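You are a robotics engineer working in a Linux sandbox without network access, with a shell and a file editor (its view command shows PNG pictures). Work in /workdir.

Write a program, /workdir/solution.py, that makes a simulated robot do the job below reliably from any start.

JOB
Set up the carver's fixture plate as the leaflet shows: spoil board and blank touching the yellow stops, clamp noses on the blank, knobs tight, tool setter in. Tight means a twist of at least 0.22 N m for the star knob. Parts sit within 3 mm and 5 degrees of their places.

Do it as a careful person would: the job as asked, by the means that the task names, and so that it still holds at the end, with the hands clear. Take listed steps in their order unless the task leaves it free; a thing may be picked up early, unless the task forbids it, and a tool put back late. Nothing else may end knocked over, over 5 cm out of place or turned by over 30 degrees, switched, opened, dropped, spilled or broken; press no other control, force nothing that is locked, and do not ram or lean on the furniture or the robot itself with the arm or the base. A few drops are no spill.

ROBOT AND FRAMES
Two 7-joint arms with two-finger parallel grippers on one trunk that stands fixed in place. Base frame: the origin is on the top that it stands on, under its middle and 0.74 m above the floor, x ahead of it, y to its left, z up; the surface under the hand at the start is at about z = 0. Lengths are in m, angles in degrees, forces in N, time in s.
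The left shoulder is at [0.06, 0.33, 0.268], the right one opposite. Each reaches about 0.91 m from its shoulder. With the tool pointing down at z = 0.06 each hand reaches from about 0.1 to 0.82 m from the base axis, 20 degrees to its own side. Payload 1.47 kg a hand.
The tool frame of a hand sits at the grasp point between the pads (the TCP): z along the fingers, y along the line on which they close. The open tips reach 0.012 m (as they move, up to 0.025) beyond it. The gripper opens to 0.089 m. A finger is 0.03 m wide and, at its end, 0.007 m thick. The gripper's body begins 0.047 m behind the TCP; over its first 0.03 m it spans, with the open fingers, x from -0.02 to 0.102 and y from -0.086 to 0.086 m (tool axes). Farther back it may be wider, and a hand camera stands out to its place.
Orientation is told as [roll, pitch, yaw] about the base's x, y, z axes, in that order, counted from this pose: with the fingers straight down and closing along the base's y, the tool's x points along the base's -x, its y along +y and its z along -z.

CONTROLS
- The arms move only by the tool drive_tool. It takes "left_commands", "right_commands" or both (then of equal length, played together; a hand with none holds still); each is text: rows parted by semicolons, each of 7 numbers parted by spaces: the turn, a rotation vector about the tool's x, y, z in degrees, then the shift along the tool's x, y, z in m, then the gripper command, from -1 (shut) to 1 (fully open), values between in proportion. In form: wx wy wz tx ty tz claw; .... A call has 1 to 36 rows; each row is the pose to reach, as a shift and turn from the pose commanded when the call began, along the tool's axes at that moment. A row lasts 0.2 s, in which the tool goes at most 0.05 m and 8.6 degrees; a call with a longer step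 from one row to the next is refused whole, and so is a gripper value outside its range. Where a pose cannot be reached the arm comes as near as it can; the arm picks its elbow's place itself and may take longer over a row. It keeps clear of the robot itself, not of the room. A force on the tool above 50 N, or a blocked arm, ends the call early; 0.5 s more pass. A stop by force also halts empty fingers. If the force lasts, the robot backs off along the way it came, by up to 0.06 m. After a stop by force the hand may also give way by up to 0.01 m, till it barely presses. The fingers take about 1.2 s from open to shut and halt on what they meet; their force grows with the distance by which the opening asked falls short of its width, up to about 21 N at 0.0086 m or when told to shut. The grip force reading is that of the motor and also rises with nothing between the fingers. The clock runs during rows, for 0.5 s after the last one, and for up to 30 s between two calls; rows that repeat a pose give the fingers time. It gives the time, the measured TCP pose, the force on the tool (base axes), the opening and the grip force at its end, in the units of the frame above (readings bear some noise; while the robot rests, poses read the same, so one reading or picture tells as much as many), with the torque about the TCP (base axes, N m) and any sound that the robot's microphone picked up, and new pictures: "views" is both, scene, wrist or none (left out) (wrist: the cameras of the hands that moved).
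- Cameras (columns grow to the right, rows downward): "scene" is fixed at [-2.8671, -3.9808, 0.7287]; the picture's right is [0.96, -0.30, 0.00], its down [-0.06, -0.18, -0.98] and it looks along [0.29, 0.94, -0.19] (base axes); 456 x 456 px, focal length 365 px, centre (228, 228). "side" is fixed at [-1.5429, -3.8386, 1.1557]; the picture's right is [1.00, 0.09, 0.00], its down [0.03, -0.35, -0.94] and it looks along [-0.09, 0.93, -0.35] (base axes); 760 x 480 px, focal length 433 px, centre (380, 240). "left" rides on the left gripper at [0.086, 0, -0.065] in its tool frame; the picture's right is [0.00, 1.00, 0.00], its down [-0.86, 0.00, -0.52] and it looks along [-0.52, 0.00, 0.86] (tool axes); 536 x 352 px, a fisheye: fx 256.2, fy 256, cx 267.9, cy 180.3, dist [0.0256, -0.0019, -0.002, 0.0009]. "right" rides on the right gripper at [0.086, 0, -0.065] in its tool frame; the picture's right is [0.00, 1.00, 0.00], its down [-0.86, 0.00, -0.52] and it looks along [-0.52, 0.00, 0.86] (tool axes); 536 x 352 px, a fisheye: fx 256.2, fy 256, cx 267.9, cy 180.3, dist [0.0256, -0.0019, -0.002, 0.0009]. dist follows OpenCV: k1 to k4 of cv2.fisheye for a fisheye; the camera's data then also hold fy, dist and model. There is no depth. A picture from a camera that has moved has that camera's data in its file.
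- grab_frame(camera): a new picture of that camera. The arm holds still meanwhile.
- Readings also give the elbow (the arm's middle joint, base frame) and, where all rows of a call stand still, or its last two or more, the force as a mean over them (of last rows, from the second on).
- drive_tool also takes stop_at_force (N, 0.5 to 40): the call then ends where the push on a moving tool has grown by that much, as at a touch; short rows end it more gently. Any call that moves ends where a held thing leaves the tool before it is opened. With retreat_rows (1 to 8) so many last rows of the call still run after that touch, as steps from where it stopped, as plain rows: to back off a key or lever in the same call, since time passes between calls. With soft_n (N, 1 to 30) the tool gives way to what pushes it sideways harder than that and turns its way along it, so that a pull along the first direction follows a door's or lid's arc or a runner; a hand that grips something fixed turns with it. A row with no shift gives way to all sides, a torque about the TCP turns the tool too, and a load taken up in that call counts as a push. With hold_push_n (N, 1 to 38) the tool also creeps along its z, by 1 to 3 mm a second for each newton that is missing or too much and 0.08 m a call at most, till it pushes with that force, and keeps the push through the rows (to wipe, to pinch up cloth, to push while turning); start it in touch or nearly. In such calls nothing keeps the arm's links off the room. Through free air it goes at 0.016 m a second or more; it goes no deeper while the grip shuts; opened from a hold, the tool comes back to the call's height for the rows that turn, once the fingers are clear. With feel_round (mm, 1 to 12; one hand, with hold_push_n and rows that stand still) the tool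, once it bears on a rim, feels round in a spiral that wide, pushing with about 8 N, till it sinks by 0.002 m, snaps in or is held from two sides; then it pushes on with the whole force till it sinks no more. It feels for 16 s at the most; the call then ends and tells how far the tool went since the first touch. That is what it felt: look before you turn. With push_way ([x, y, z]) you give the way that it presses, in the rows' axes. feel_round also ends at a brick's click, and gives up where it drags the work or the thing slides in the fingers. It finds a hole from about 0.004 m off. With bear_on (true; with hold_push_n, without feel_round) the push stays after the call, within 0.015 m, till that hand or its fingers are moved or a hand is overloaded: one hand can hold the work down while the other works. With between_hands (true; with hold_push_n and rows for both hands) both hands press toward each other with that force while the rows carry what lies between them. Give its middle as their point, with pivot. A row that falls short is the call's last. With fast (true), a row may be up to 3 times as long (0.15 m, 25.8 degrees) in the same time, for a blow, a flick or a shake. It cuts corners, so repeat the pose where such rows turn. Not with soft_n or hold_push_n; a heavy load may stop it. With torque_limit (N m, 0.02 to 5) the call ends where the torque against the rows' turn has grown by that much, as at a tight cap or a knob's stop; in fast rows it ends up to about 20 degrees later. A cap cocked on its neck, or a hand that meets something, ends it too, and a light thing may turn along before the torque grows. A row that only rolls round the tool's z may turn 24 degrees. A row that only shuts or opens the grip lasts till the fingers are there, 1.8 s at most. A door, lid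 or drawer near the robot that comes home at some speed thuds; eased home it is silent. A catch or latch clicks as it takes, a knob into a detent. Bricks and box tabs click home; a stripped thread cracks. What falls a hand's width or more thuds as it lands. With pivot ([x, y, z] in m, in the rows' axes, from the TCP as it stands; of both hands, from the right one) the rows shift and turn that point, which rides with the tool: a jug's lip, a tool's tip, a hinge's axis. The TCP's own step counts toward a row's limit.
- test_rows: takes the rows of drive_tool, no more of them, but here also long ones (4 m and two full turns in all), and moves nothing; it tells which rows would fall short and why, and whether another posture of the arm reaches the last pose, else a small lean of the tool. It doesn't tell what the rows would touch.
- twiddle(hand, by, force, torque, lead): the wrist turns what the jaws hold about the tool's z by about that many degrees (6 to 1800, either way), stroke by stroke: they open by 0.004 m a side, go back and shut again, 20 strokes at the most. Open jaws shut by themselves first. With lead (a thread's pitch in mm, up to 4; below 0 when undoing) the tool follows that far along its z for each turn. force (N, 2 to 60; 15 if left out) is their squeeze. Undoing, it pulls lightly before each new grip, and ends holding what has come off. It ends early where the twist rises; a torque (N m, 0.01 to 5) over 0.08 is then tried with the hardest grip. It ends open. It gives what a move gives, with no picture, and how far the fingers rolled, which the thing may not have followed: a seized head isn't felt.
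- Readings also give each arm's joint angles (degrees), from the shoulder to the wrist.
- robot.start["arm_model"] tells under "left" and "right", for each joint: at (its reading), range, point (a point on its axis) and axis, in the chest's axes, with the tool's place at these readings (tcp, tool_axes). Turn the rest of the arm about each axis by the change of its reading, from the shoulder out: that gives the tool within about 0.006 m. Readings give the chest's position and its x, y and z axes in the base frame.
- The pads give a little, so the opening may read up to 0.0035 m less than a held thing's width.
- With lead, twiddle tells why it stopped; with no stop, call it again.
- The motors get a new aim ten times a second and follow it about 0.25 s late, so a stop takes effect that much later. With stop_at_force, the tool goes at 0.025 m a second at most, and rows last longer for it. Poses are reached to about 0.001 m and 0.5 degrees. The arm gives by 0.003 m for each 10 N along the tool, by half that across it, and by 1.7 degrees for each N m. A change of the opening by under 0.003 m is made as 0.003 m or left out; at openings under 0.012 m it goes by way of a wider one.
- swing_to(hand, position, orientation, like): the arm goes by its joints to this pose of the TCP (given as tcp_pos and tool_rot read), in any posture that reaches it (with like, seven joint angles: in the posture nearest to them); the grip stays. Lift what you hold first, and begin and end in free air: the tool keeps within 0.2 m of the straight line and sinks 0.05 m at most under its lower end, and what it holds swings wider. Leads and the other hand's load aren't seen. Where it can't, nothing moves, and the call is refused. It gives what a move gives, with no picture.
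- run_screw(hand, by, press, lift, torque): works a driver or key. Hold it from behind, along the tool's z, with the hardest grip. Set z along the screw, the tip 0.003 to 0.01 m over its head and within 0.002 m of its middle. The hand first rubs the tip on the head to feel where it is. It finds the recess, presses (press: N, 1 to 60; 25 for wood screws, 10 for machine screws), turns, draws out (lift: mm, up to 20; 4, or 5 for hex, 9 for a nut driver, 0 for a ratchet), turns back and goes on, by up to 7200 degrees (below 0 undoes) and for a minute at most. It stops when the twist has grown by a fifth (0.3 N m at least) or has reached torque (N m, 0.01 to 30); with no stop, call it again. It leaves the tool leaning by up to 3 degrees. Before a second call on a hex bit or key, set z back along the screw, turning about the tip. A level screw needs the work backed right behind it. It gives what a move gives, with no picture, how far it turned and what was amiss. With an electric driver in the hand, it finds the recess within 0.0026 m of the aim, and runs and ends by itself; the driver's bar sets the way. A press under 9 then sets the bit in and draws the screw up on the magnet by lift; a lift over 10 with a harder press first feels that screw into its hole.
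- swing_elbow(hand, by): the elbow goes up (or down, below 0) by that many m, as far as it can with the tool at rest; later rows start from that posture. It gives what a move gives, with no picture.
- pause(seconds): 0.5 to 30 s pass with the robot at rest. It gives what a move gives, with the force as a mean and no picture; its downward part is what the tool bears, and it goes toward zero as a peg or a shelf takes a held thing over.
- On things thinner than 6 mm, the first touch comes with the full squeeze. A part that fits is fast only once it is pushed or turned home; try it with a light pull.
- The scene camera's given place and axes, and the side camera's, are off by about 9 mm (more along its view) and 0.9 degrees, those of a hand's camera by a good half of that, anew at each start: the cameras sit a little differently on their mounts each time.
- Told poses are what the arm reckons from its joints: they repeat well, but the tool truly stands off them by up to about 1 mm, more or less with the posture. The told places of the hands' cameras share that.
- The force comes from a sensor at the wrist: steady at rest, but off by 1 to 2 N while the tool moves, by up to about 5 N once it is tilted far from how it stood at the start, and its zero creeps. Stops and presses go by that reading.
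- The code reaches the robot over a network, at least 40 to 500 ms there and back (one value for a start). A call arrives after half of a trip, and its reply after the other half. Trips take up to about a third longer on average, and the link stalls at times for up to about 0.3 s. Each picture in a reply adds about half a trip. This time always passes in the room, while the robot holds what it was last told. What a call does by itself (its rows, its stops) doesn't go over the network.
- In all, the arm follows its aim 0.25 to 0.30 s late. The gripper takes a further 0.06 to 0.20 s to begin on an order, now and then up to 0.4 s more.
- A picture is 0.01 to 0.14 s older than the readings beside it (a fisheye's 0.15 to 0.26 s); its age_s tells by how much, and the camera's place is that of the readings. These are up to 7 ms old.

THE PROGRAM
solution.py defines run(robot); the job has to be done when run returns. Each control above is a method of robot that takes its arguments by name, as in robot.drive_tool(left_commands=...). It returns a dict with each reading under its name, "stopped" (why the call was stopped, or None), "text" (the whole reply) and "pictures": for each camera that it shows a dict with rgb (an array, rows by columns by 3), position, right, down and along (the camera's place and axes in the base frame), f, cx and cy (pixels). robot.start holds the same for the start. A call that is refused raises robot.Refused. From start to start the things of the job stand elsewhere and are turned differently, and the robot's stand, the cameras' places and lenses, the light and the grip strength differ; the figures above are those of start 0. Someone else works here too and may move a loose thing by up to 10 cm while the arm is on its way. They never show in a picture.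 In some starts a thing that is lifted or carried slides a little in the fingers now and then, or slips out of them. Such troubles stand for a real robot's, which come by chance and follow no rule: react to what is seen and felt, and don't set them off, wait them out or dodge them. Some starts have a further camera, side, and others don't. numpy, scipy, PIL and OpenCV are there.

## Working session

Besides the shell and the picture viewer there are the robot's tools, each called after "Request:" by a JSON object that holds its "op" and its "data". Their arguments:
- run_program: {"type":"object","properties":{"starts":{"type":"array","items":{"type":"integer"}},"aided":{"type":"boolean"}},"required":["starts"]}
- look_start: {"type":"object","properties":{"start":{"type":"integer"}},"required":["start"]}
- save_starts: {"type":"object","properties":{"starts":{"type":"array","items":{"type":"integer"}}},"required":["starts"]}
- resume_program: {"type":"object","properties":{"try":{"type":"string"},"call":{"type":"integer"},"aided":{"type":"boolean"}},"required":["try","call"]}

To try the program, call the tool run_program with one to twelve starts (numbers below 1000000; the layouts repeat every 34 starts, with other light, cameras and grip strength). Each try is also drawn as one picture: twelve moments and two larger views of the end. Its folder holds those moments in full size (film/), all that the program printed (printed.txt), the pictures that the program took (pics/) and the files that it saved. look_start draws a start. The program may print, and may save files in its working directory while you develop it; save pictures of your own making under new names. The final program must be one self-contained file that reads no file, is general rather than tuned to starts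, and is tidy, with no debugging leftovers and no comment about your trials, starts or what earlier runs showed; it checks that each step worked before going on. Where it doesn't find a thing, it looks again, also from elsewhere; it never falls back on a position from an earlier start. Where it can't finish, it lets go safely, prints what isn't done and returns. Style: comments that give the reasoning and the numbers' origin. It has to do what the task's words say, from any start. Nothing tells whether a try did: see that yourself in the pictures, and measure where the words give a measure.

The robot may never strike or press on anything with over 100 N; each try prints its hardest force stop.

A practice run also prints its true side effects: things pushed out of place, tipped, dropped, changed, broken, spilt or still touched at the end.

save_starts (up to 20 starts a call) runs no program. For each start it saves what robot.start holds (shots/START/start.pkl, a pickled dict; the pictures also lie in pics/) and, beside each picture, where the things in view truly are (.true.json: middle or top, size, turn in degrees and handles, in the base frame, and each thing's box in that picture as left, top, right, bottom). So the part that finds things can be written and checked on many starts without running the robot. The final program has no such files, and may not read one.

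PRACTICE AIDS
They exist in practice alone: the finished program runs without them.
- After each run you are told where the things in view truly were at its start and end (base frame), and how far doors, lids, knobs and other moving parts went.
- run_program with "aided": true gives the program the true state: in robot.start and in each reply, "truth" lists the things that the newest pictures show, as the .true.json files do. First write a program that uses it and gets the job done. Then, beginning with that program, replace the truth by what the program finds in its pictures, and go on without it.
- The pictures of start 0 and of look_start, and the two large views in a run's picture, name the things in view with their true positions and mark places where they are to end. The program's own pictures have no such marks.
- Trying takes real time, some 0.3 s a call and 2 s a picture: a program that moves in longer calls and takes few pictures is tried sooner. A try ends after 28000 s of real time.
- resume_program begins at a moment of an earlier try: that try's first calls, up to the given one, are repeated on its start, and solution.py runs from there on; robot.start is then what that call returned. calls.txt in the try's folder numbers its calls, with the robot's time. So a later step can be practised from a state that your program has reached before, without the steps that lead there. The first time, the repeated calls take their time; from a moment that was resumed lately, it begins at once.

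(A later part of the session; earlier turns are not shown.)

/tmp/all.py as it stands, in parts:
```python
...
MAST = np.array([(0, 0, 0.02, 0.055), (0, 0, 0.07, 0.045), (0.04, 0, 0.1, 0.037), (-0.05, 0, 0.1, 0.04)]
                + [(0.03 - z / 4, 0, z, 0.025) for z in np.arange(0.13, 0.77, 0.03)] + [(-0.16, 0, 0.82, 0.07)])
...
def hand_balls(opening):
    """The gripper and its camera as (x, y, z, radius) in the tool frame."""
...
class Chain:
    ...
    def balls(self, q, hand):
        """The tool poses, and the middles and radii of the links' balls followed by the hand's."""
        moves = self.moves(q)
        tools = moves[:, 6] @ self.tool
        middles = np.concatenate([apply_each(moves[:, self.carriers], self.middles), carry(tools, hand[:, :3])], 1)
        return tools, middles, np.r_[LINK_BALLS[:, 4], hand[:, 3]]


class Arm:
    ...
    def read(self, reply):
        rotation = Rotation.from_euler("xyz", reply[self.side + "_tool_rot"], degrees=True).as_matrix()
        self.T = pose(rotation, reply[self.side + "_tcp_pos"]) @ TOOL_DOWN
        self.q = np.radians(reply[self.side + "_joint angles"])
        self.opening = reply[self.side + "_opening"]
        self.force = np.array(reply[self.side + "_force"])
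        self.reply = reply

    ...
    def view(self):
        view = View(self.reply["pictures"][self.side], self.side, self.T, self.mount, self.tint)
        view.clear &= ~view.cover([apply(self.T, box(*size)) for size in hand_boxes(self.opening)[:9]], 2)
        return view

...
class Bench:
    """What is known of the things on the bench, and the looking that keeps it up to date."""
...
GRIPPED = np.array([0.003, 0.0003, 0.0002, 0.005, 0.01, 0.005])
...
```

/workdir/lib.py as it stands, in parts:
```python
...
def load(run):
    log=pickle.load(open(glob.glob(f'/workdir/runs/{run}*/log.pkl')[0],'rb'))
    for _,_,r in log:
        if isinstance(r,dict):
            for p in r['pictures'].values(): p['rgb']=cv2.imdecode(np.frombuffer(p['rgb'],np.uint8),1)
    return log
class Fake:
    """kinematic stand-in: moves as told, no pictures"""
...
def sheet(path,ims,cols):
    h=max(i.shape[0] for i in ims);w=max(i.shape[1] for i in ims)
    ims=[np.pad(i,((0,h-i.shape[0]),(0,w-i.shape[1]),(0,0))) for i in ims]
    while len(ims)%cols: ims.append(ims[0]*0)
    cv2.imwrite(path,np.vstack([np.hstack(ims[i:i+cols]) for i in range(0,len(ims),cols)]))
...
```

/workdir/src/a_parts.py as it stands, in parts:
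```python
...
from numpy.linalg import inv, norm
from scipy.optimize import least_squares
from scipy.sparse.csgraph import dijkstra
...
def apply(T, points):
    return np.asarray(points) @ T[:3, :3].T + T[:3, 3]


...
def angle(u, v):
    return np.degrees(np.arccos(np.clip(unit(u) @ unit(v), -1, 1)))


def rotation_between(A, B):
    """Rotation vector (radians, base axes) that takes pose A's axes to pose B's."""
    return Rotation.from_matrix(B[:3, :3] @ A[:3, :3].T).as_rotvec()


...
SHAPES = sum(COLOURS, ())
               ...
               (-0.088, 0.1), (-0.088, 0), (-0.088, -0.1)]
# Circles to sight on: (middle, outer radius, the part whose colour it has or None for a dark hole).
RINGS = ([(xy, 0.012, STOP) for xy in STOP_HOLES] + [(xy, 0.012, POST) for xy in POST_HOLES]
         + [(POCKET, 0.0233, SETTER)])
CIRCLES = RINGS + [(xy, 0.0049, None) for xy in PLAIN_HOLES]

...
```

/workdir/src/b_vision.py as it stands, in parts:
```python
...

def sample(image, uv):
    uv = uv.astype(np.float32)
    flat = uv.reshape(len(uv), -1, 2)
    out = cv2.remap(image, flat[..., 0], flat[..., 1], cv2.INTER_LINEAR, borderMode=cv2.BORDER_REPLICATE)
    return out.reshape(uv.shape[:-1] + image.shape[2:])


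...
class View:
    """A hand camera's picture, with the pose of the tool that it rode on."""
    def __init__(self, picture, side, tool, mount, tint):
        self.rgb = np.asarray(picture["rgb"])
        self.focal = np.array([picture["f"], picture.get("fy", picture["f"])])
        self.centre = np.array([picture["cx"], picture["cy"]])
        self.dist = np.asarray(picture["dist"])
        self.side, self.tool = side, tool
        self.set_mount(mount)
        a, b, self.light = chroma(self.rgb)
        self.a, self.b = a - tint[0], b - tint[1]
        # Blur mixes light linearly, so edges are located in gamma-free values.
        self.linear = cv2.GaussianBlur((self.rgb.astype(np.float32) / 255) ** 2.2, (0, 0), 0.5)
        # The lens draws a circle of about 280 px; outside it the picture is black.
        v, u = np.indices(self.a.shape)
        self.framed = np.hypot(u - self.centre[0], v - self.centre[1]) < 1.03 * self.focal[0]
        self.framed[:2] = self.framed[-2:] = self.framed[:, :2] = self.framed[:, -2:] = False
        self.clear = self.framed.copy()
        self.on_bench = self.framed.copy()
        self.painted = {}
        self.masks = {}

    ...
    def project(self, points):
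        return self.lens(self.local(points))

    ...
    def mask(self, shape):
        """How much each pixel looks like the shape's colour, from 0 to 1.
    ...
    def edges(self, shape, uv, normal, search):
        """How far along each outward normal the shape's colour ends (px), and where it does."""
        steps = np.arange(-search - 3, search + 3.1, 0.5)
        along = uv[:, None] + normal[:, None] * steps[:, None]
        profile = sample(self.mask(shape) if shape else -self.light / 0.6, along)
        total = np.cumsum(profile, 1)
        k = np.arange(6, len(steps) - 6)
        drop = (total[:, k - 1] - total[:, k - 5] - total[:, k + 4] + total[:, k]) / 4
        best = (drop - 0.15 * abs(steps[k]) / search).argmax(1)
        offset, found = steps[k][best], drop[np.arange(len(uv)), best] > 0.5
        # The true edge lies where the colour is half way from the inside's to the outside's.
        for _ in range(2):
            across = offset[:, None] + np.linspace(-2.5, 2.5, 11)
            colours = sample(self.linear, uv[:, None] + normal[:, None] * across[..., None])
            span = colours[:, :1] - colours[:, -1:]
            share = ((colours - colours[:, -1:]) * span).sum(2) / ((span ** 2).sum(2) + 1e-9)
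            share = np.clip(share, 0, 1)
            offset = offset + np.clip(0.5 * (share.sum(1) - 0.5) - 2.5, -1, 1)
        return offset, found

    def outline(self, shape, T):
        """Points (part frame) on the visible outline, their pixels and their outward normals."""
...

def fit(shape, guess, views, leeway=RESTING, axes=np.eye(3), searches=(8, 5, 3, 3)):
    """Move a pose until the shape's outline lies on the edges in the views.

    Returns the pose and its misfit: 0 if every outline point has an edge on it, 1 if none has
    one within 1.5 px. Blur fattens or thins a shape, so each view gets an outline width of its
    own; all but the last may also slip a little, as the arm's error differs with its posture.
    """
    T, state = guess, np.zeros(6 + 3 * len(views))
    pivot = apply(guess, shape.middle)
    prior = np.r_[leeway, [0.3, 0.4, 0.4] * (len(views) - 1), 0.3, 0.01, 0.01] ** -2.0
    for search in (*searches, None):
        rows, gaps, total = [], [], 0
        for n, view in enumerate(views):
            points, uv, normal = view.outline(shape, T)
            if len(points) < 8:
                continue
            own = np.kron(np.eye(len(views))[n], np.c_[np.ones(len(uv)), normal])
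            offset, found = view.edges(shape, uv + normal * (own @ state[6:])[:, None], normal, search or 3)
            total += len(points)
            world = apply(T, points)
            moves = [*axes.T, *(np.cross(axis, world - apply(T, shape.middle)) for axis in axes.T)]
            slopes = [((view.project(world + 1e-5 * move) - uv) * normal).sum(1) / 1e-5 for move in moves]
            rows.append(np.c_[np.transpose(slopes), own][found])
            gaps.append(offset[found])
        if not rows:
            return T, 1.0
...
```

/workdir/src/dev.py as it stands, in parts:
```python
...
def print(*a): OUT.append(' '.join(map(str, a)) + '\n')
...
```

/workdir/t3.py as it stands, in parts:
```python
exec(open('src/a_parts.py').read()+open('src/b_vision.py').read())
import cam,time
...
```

```bash
cd /workdir; python3 - <<'E'
def sub(p,a,b):
    s=open(p).read();assert a in s,(p,a);open(p,'w').write(s.replace(a,b))
v='src/b_vision.py'
sub(v,'''        """How far along each outward normal the shape's colour ends (px), and where it does."""
        steps = np.arange(-search - 3, search + 3.1, 0.5)
        along = uv[:, None] + normal[:, None] * steps[:, None]
        profile = sample(self.mask(shape) if shape else -self.light / 0.6, along)
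        total = np.cumsum(profile, 1)
        k = np.arange(6, len(steps) - 6)
        drop = (total[:, k - 1] - total[:, k - 5] - total[:, k + 4] + total[:, k]) / 4
''','''        """How far along each outward normal the shape's colour ends (px), and where it does.

        In place of a shape, DARK asks for the end of a dark patch and ANY for any change of colour.
        """
        steps = np.arange(-search - 3, search + 3.1, 0.5)
        along = uv[:, None] + normal[:, None] * steps[:, None]
        image = self.colour if shape is ANY else -self.light / 0.6 if shape is DARK else self.mask(shape)
        total = np.cumsum(sample(image, along), 1)
        k = np.arange(6, len(steps) - 6)
        drop = (total[:, k - 1] - total[:, k - 5] - total[:, k + 4] + total[:, k]) / 4
        if shape is ANY:
            change = norm(drop, axis=2)
            drop = (change == maximum_filter1d(change, 7, axis=1)) * change / (change + 0.08)
''')
sub(v,"        self.a, self.b = a - tint[0], b - tint[1]\n","        self.a, self.b = a - tint[0], b - tint[1]\n        self.colour = np.dstack([a, b, 0.6 * self.light])\n")
sub(v,"def sample(image, uv):","ANY = \"any colour\"\n\n\ndef sample(image, uv):")
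sub(v,"searches=(8, 5, 3, 3)):","searches=(8, 5, 3, 3), colour=None):")
sub(v,"offset, found = view.edges(shape, uv + normal","offset, found = view.edges(colour or shape, uv + normal")
a='src/a_parts.py'
sub(a,"from scipy.optimize","from scipy.ndimage import maximum_filter1d\nfrom scipy.optimize")
sub(a,"the part whose colour it has or None for a dark hole).\n","the part whose colour it has).\nDARK = \"dark hole\"\n")
sub(a,"(xy, 0.0049, None)","(xy, 0.0049, DARK)")
E
cat > t27.py <<'E'
from lib import *
SH={s.name:s for s in SHAPES}
def mk(c):
    p={**c['pic'],'rgb':cv2.imdecode(np.frombuffer(c['pic']['rgb'],np.uint8),1)}
    v=View(p,c['side'],c['tool'],c['mount'],c['tint']);v.clear=np.unpackbits(c['clear'])[:352*536].reshape(352,536)>0;v.on_bench=np.unpackbits(c['on_bench'])[:352*536].reshape(352,536)>0
    return v
def ih(sh,v,held,lee,se=(6,4,3,3)):
    T,m=fit(sh,v.tool@held,[v],lee,v.tool[:3,:3],se,ANY);return inv(v.tool)@T,m
def moved(sh,v,A,B):
    pts,uv,n=v.outline(sh,v.tool@A);return np.percentile(abs(((v.project(apply(v.tool@B,pts))-uv)*n).sum(1)),90)
def cases(pat='*'):
    return [c for f in sorted(glob.glob(f'cases/{pat}.pkl')) for c in pickle.load(open(f,'rb'))]
if __name__=='__main__':
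    SL=np.array([0.001,0.0003,0.004,0.005,0.1,0.005]);ims=[]
    for c in sorted(cases(),key=lambda c:c['shape']):
        sh=SH[c['shape']];v=mk(c['views'][0]);E=c['expected']
        H,m=ih(sh,v,E,GRIPPED);L,m2=ih(sh,v,H,SL,(3,3))
        out=f"{c['run'][2:]:10s}{c['views'][0]['i']:4d} {sh.name[-5:]} {v.side[0]} tilt{angle(E[:3,2],-Z):3.0f} x{(H-E)[0,3]*1e3:5.1f} y{(H-E)[1,3]*1e3:4.1f} m{m:.2f} free{np.round((L-H)[[0,2],3]*1e3,1)} {np.degrees(rotation_between(H,L))[1]:.1f} m{m2:.2f}"
        for w in c['views'][1:]:
            v=mk(w);N,m=ih(sh,v,L,SL,(12,8,5,3,3));out+=f" | px {moved(sh,v,L,N):.1f} m{m:.2f}"
        print(out)
E
python3 t27.py
```

```text
0_start4   151 blank r tilt  0 x  1.1 y-0.0 m0.29 free[-0.3  1.2] 0.3 m0.28 | px 0.8 m0.03
3_start13  168 blank r tilt  0 x  1.7 y 0.2 m0.23 free[-0.1  0.3] 0.0 m0.22 | px 1.6 m0.04
3_start4   161 blank r tilt  0 x  0.9 y 0.0 m0.29 free[-0.2  0.7] 0.2 m0.28 | px 1.1 m0.02
3_start5   211 blank l tilt  0 x -0.7 y 0.5 m0.12 free[-0.8  0.6] 0.1 m0.11 | px 1.2 m0.10
0_start4   185  post r tilt  0 x  0.1 y 0.1 m0.03 free[-0.6  0.7] 0.5 m0.03 | px 0.5 m0.13
0_start4   205  post r tilt  0 x  0.1 y 0.1 m0.05 free[-0.8  0.8] 0.2 m0.05 | px 0.3 m0.03
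0_start4   224  post l tilt  0 x  0.4 y-0.0 m0.12 free[-2.1  0.5] -3.7 m0.07 | px 0.1 m0.03 | px 0.2 m0.03
3_start13  204  post l tilt 15 x -0.1 y 0.0 m0.05 free[0.  0.2] 0.9 m0.05 | px 0.4 m0.04
3_start13  224  post l tilt  0 x -0.2 y 0.2 m0.05 free[-0.5  0.6] 0.5 m0.06 | px 0.2 m0.03
3_start13  247  post r tilt  0 x -0.0 y 0.1 m0.03 free[-0.2  0.5] 0.8 m0.03 | px 0.2 m0.02
3_start4   197  post l tilt  0 x  1.3 y 0.1 m0.14 free[-1.3  1.1] -0.6 m0.09 | px 0.4 m0.09
3_start4   216  post l tilt  0 x  0.1 y 0.1 m0.05 free[-0.9  0.5] -1.1 m0.05 | px 0.3 m0.08
3_start4   235  post l tilt  0 x  0.1 y 0.1 m0.06 free[-0.5  0.5] 0.2 m0.07 | px 0.3 m0.14
0_start4   117 board r tilt 15 x  1.4 y 0.1 m0.09 free[-0.2  0.5] -0.2 m0.09 | px 0.5 m0.14
3_start13  134 board r tilt 15 x -0.4 y-0.1 m0.15 free[ 0.  -0.1] -0.1 m0.15 | px 0.4 m0.06
3_start4   127 board r tilt 15 x  0.6 y-0.0 m0.10 free[-0.2  0.4] -0.1 m0.09 | px 0.5 m0.13
3_start5   171 board l tilt  0 x -1.2 y 0.1 m0.10 free[-0.1  0.3] 0.1 m0.10 | px 5.2 m0.03
0_start4   305  knob r tilt  0 x  0.3 y 0.1 m0.20 free[-0.2  0.3] 0.5 m0.20
3_start4   307  knob r tilt  0 x  0.1 y 0.1 m0.25 free[0.  0.1] 0.7 m0.23 | px 1.0 m0.08
3_start4   326  knob r tilt  0 x  0.4 y 0.1 m0.22 free[-0.1  0.3] 0.6 m0.22 | px 1.0 m0.16
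3_start4   346  knob r tilt 30 x  0.7 y-0.0 m0.37 free[-0.1 -0.7] -2.3 m0.17 | px 0.0 m1.00
3_start4   363  knob r tilt  0 x  0.1 y 0.0 m0.18 free[0.2 0. ] 0.8 m0.17 | px 0.9 m0.12
0_start4   243 clamp l tilt  0 x -1.0 y 0.1 m0.06 free[-0.5  1.2] -0.4 m0.05 | px 5.9 m0.04 | px 5.9 m0.05
0_start4   267 clamp r tilt  0 x  1.3 y 0.2 m0.05 free[-0.7  0.9] -0.4 m0.03 | px 1.3 m0.03
0_start4   286 clamp r tilt  0 x -0.2 y 0.2 m0.02 free[-0.5  0.8] -0.3 m0.01 | px 0.5 m0.01
3_start13  264 clamp r tilt  0 x  0.8 y 0.1 m0.07 free[-0.7  0.8] -0.4 m0.05 | px 0.7 m0.03
3_start4   251 clamp l tilt  0 x  0.7 y 0.2 m0.08 free[-0.9  1.2] -0.8 m0.04 | px 0.8 m0.03
3_start4   270 clamp r tilt  0 x -1.2 y 0.0 m0.06 free[-0.6  1.3] -0.3 m0.06 | px 7.4 m0.06 | px 7.4 m0.03
3_start4   289 clamp r tilt  0 x -0.4 y 0.2 m0.02 free[-0.4  0.6] -0.3 m0.03 | px 0.9 m0.01
3_start4   383 etter r tilt 15 x -1.3 y-0.0 m0.24 free[-1.6  1.8] -2.1 m0.15 | px 0.6 m0.07
0_start13   54  stop r tilt  0 x  0.1 y 0.2 m0.21 free[-0.5  0.6] 0.2 m0.20 | px 0.3 m0.17
0_start13   76  stop r tilt  0 x  0.1 y 0.1 m0.13 free[-0.4  0.4] 0.1 m0.12 | px 0.5 m0.11
0_start13   98  stop r tilt 60 x -0.2 y 0.0 m0.22 free[0.5 1.9] 3.5 m0.08 | px 2.4 m0.02 | px 2.4 m0.02
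0_start13  119  stop r tilt  0 x -2.6 y 0.1 m0.24 free[ 1.  -0.1] 2.7 m0.16 | px 0.2 m0.11
0_start4    53  stop r tilt  0 x -0.1 y 0.1 m0.19 free[-0.8  0.7] -0.1 m0.18 | px 0.3 m0.09
0_start4    75  stop r tilt  0 x  0.7 y 0.0 m0.11 free[-0.7  0.6] -0.3 m0.10 | px 0.4 m0.09
0_start4    95  stop r tilt  0 x -0.0 y 0.2 m0.14 free[-0.8  0.7] -0.4 m0.14 | px 0.4 m0.20
3_start13   53  stop r tilt  0 x  0.3 y 0.1 m0.16 free[-0.6  0.6] 0.0 m0.20 | px 0.3 m0.07
3_start13   76  stop r tilt  0 x  0.7 y 0.0 m0.20 free[-0.7  0.5] -0.5 m0.18 | px 0.6 m0.09
3_start13  105  stop r tilt  0 x -0.1 y-0.0 m0.21 free[0.1 0.3] 1.5 m0.17 | px 0.6 m0.04
3_start4    55  stop r tilt  0 x  0.3 y 0.1 m0.20 free[-0.3  0.5] 0.8 m0.18 | px 0.5 m0.08
3_start4    79  stop r tilt  0 x  0.2 y 0.1 m0.18 free[-0.6  0.5] 0.0 m0.16 | px 0.4 m0.16
3_start4   103  stop r tilt  0 x -0.2 y 0.1 m0.14 free[-0.4  0.5] 0.6 m0.11 | px 0.5 m0.11
3_start5    40  stop l tilt  0 x -0.3 y 0.1 m0.34 free[-0.8  0.8] 0.3 m0.29 | px 0.3 m0.12
3_start5    65  stop l tilt 15 x  0.7 y 0.4 m0.24 free[-0.8  1.1] 1.1 m0.16 | px 0.7 m0.16 | px 0.7 m0.07 | px 0.4 m0.20
3_start5   123  stop l tilt  0 x -0.2 y 0.0 m0.18 free[-0.8  0.9] 0.6 m0.15 | px 0.4 m0.06
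3_start5   147  stop l tilt  0 x -0.0 y-0.1 m0.15 free[-0.3  0.5] 0.7 m0.14 | px 0.8 m0.17
3_start7    40  stop l tilt  0 x  0.7 y-0.1 m0.17 free[-0.4  0.3] -0.3 m0.18 | px 0.5 m0.07 | px 0.5 m0.08
3_start7    74  stop l tilt 30 x  0.1 y 0.2 m0.03 free[ 0.2 -0.3] 0.6 m0.01 | px 5.4 m0.44
```

```bash
cd /workdir; cat > t28.py <<'E'
from t27 import *
SL=np.array([0.001,0.0003,0.004,0.005,0.1,0.005]);ims=[]
want=[a.split(':') for a in sys.argv[1:]]
for c in cases():
    if [c['run'],str(c['views'][0]['i'])] in want:
        sh=SH[c['shape']];v=mk(c['views'][0]);H,m=ih(sh,v,c['expected'],GRIPPED);L,m2=ih(sh,v,H,SL,(3,3))
        for w in c['views'][:2]:
            v=mk(w);im=v.rgb[...,::-1].copy();im[~v.clear]=im[~v.clear]//2+np.array([0,60,0],np.uint8)
            im=cv2.resize(im,None,fx=1.6,fy=1.6,interpolation=cv2.INTER_CUBIC)
            for u in v.outline(sh,v.tool@L)[1][::2]:cv2.circle(im,tuple(np.round((u+.5)*1.6-.5).astype(int)),1,(255,0,255),-1)
            ims.append(im[:,268:268+320])
sheet('v/a.png',ims,5 if len(ims)==5 else 4 if len(ims)<=8 else 6)
E
python3 t28.py 013_start5:171 010_start4:243 013_start4:270 013_start7:74 013_start4:346 010_start13:98
```

```text
(no output)
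```

View /workdir/v/a.png

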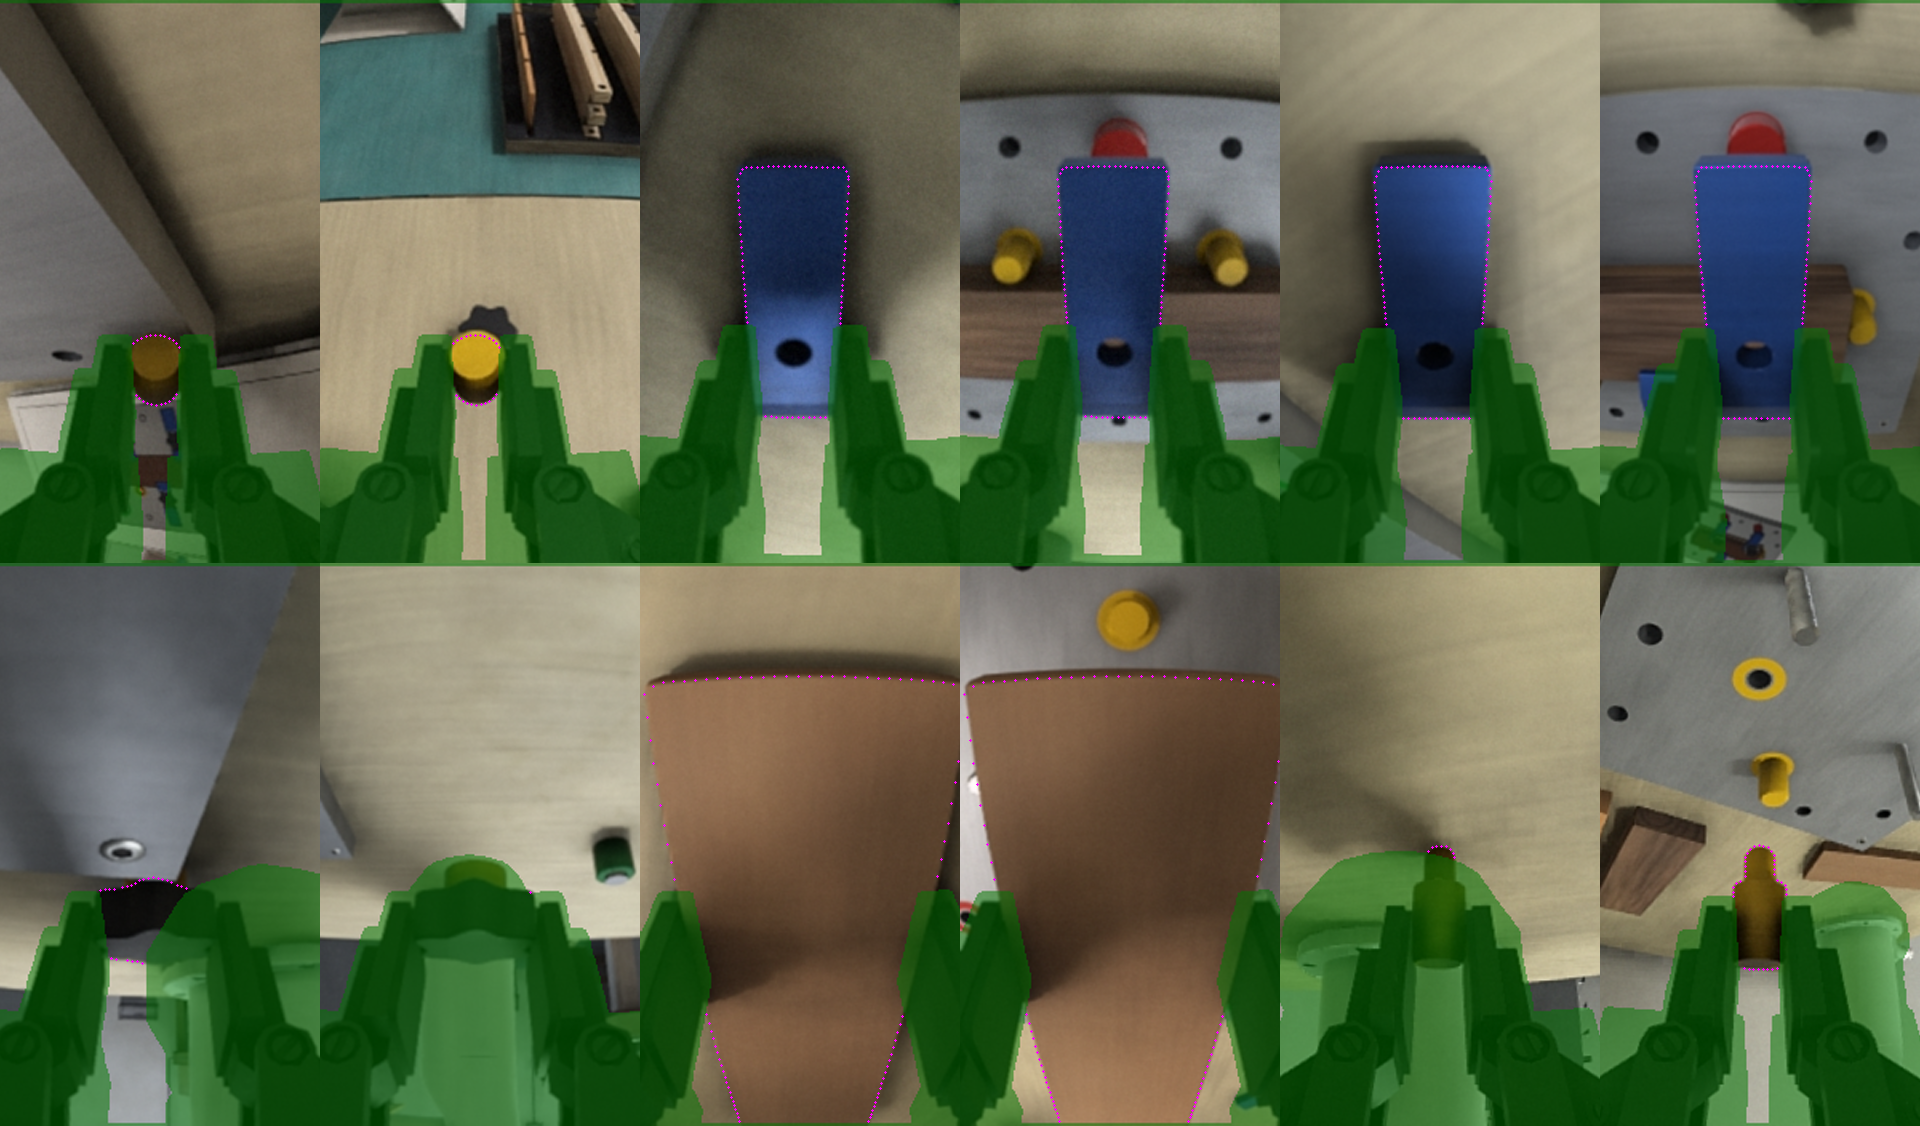

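```bash
cd /workdir; cat > t29.py <<'E'
from lib import *
def pairs(a,q,oq,opening):
    hand=hand_balls(opening);_,mid,rad=a.chain.balls(q[None],hand);mid=mid[0]
    _,th,tr=a.other.chain.balls(oq[None],hand_balls(.089))
    car=np.r_[a.chain.carriers,np.full(len(hand),7)]
    out={}
    for nm,B in (('mast',MAST[:-1]),('head',MAST[-1:]),('ocol',a.other.chain.column),('other',np.c_[th[0],tr]),('col',a.chain.column)):
        g=cdist(mid,B[:,:3])-B[:,3]-rad[:,None]
        if nm=='col':g[car<=2]=9
        i,j=np.unravel_index(g.argmin(),g.shape);out[nm]=(round(g.min(),3),int(car[i]),int(i),int(j))
    g=cdist(mid,mid)-rad-rad[:,None];g[~(car[:,None]+3<=car)]=9;i,j=np.unravel_index(g.argmin(),g.shape);out['self']=(round(g.min(),3),int(car[i]),int(car[j]))
    return out
rows=[]
for run in sys.argv[1:]:
  log=load(run);b=Bench(Fake(log[0][2]));last=log[0][2];seen=set()
  for i,(n,kw,r) in enumerate(log):
    if n=='swing_to':
        a=[x for x in b.arms if x.side==kw['hand']][0];q1=np.radians(kw['like']);key=str(np.round(q1,1))
        if key not in seen:
            seen.add(key);ok=isinstance(r,dict)
            p=pairs(a,q1,np.radians(last[a.other.side+'_joint angles']),last[a.side+'_opening'])
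            miss=abs(np.array(r[a.side+'_joint angles'])-kw['like'])[[1,3,4,5,6]].max() if ok else -1
            rows.append((run,i,miss,p,np.round(kw['position'],3),np.round(kw['orientation']),np.round(kw['like'])))
    if isinstance(r,dict):last=r
for r in rows:
    if r[2]<0 or r[2]>12:print(*r[:2],round(r[2]),{k:(float(v[0]),*v[1:]) for k,v in r[3].items()},*r[4:])
for k in rows[0][3]:
    print(k,sorted((float(r[3][k][0]),*r[3][k][1:]) for r in rows if 0<=r[2]<=12)[:8])
E
python3 t29.py 013_start13 013_start4 013_start5 013_start7 010_start4 010_start13 012 | cut -c1-330
```

```text
013_start13 277 -1 {'mast': (0.123, 2, 7, 13), 'head': (0.341, 2, 7, 0), 'ocol': (0.007, 7, 24, 4), 'other': (0.009, 7, 26, 0), 'col': (0.209, 3, 8, 5), 'self': (0.046, 4, 7)} [ 0.174 -0.262  0.133] [  0. -15. 126.] [68. 45. 15. 68. -4. 82. 26.]
013_start13 285 -1 {'mast': (0.121, 2, 7, 13), 'head': (0.34, 2, 7, 0), 'ocol': (0.006, 7, 24, 4), 'other': (0.007, 7, 26, 0), 'col': (0.209, 3, 8, 5), 'self': (0.046, 4, 7)} [ 0.173 -0.263  0.133] [ -0. -15. 126.] [68. 45. 14. 67. -4. 82. 26.]
010_start4 308 -1 {'mast': (0.252, 0, 0, 8), 'head': (0.459, 2, 7, 0), 'ocol': (0.372, 7, 29, 5), 'other': (0.312, 7, 29, 1), 'col': (0.144, 4, 16, 5), 'self': (0.049, 4, 7)} [0.404 0.004 0.241] [ -23.   51. -140.] [107. -34. -56. 151.  60.  -8. -73.]
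010_start4 309 -1 {'mast': (0.172, 5, 18, 13), 'head': (0.344, 3, 13, 0), 'ocol': (0.263, 7, 27, 5), 'other': (0.205, 7, 29, 1), 'col': (0.175, 4, 16, 5), 'self': (0.053, 4, 7)} [0.316 0.098 0.33 ] [ -34.   52. -152.] [ 92. -24. -21. 145.  70.  -8. -52.]
010_start4 325 -1 {'mast': (0.204, 1, 1, 8), 'head': (0.403, 4, 14, 0), 'ocol': (0.503, 1, 1, 5), 'other': (0.371, 7, 27, 24), 'col': (0.218, 3, 8, 5), 'self': (0.054, 4, 7)} [ 0.437 -0.122  0.712] [-104.   54.  143.] [ 55. -41. -23. 116.  70.  30. -46.]
010_start13 42 39 {'mast': (0.151, 7, 22, 2), 'head': (0.287, 3, 12, 0), 'ocol': (0.074, 7, 32, 5), 'other': (0.03, 7, 32, 1), 'col': (0.22, 3, 8, 5), 'self': (0.055, 4, 7)} [0.194 0.185 0.158] [ -0.  -0. 120.] [ 65.  16.  11. 109.  -4.  55. 138.]
010_start13 148 -1 {'mast': (0.184, 1, 1, 8), 'head': (0.276, 3, 12, 0), 'ocol': (0.475, 1, 1, 5), 'other': (0.22, 6, 20, 29), 'col': (0.224, 3, 8, 5), 'self': (0.044, 4, 7)} [0.514 0.002 0.691] [-108.   52.   70.] [  23.  -15.   18.  102. -100.   35.   64.]
012 25 -1 {'mast': (0.185, 1, 1, 8), 'head': (0.451, 2, 6, 0), 'ocol': (0.469, 1, 1, 5), 'other': (0.39, 1, 1, 1), 'col': (0.215, 3, 8, 5), 'self': (0.054, 4, 7)} [ 0.477 -0.527  0.719] [-108.   26.  -51.] [   4.   31.   -3.   51. -117.  128.  128.]
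012 51 17 {'mast': (0.233, 1, 1, 7), 'head': (0.481, 5, 18, 0), 'ocol': (0.498, 1, 1, 5), 'other': (0.419, 1, 1, 1), 'col': (0.212, 3, 8, 5), 'self': (0.051, 4, 7)} [ 0.621 -0.268  0.679] [-63.  20.  93.] [ -50.   54.  137.   83. -107.   94.  114.]
012 56 13 {'mast': (0.252, 0, 0, 8), 'head': (0.544, 0, 0, 0), 'ocol': (0.538, 0, 0, 5), 'other': (0.459, 0, 0, 1), 'col': (0.207, 3, 8, 5), 'self': (0.054, 4, 7)} [ 0.595 -0.453  0.58 ] [  75.  -24. -111.] [ -89.   64.  134.  116. -115.   81.  -50.]
012 58 43 {'mast': (0.252, 0, 0, 8), 'head': (0.544, 0, 0, 0), 'ocol': (0.538, 0, 0, 5), 'other': (0.459, 0, 0, 1), 'col': (0.208, 3, 8, 5), 'self': (0.054, 4, 7)} [ 0.467 -0.663  0.689] [  63.   26. -118.] [-108.   63.  142.   85.  -76.   75.  -46.]
012 75 -1 {'mast': (0.252, 0, 0, 8), 'head': (0.372, 2, 6, 0), 'ocol': (0.538, 0, 0, 5), 'other': (0.459, 0, 0, 1), 'col': (0.223, 3, 8, 5), 'self': (0.056, 4, 7)} [ 0.48  -0.328  0.729] [-84.  39. 169.] [-122.    2.   88.   74.   89.  111.  -24.]
012 122 -1 {'mast': (0.182, 4, 14, 20), 'head': (0.191, 4, 16, 0), 'ocol': (0.369, 7, 34, 5), 'other': (0.049, 7, 26, 24), 'col': (0.223, 3, 8, 5), 'self': (0.047, 4, 7)} [0.375 0.127 0.655] [ 39. -77. -40.] [ 12.   6.  74.  79. -85.  87. -91.]
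012 159 178 {'mast': (0.198, 2, 7, 17), 'head': (0.282, 2, 7, 0), 'ocol': (0.309, 7, 22, 5), 'other': (0.083, 7, 27, 22), 'col': (0.223, 3, 8, 5), 'self': (0.026, 3, 6)} [0.235 0.19  0.559] [ -95.   43. -179.] [-28. -10.  69. 115. -63. -61. 111.]
012 179 17 {'mast': (0.064, 2, 7, 15), 'head': (0.245, 3, 9, 0), 'ocol': (0.395, 2, 7, 5), 'other': (0.272, 2, 7, 3), 'col': (0.168, 4, 14, 5), 'self': (0.044, 4, 7)} [ 0.405 -0.539  0.559] [-137.   19.   27.] [ -60.  -52.   32.  157. -158.   62. -113.]
012 180 209 {'mast': (0.064, 2, 7, 14), 'head': (0.25, 3, 11, 0), 'ocol': (0.421, 2, 7, 5), 'other': (0.302, 2, 7, 3), 'col': (0.178, 4, 14, 5), 'self': (0.046, 4, 7)} [ 0.175 -0.19   0.728] [154. -17.  24.] [ -34.  -64.   34.  154. -159.  123. -143.]
012 190 49 {'mast': (0.093, 3, 13, 17), 'head': (0.204, 4, 14, 0), 'ocol': (0.457, 1, 3, 5), 'other': (0.33, 4, 16, 3), 'col': (0.208, 3, 8, 5), 'self': (0.056, 4, 7)} [ 0.307 -0.272  0.664] [-107.   14.   69.] [-16. -68.  31. 126. 135. -27. -38.]
012 209 -1 {'mast': (0.194, 1, 1, 8), 'head': (0.378, 2, 7, 0), 'ocol': (0.492, 1, 1, 5), 'other': (0.413, 1, 1, 1), 'col': (0.221, 3, 8, 5), 'self': (0.056, 4, 7)} [ 0.265 -0.674  0.632] [112. -43. 121.] [  44.  -25.  -50.  117. -123.  134.  -47.]
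012 213 35 {'mast': (0.214, 1, 1, 8), 'head': (0.515, 1, 1, 0), 'ocol': (0.515, 1, 1, 5), 'other': (0.437, 1, 1, 1), 'col': (0.204, 3, 8, 5), 'self': (0.055, 4, 7)} [ 0.271 -0.439  0.545] [ -20.   53. -109.] [ 66. -68. -47.  90.   6. 118. -46.]
012 259 -1 {'mast': (0.236, 1, 1, 7), 'head': (0.375, 2, 6, 0), 'ocol': (0.5, 1, 1, 5), 'other': (0.421, 1, 1, 1), 'col': (0.223, 3, 8, 5), 'self': (0.026, 3, 6)} [ 0.522 -0.652  0.619] [-111.   23.   24.] [-52.   3.  37. 112.  46. -61.  20.]
012 263 179 {'mast': (0.183, 1, 1, 8), 'head': (0.383, 2, 6, 0), 'ocol': (0.473, 1, 1, 5), 'other': (0.394, 1, 1, 1), 'col': (0.223, 3, 8, 5), 'self': (0.04, 3, 6)} [ 0.367 -0.843  0.611] [ 107.  -17. -171.] [  17.    8.  -66.  113.   39.  -48. -138.]
mast [(0.027, 7, 34, 11), (0.03, 7, 22, 2), (0.03, 7, 22, 2), (0.03, 7, 22, 2), (0.031, 7, 22, 2), (0.04, 5, 18, 10), (0.04, 5, 18, 10), (0.041, 5, 18, 10)]
head [(0.03, 5, 18, 0), (0.115, 4, 17, 0), (0.126, 7, 34, 0), (0.161, 5, 18, 0), (0.161, 6, 20, 0), (0.193, 3, 13, 0), (0.196, 4, 14, 0), (0.201, 4, 15, 0)]
ocol [(0.03, 7, 24, 5), (0.053, 7, 29, 4), (0.074, 7, 32, 5), (0.074, 7, 32, 5), (0.074, 7, 32, 5), (0.083, 7, 27, 5), (0.083, 7, 34, 5), (0.092, 7, 34, 5)]
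other [(0.012, 7, 32, 1), (0.013, 7, 24, 0), (0.025, 7, 29, 2), (0.028, 7, 32, 1), (0.028, 7, 32, 1), (0.029, 7, 22, 22), (0.029, 7, 32, 1), (0.033, 7, 34, 23)]
col [(0.03, 7, 32, 5), (0.031, 7, 32, 5), (0.054, 7, 27, 3), (0.065, 7, 22, 3), (0.068, 7, 24, 5), (0.076, 7, 29, 5), (0.076, 7, 29, 5), (0.076, 7, 29, 5)]
self [(0.02, 3, 6), (0.021, 3, 6), (0.022, 3, 6), (0.023, 3, 6), (0.024, 3, 6), (0.025, 3, 6), (0.026, 3, 6), (0.026, 3, 6)]
```

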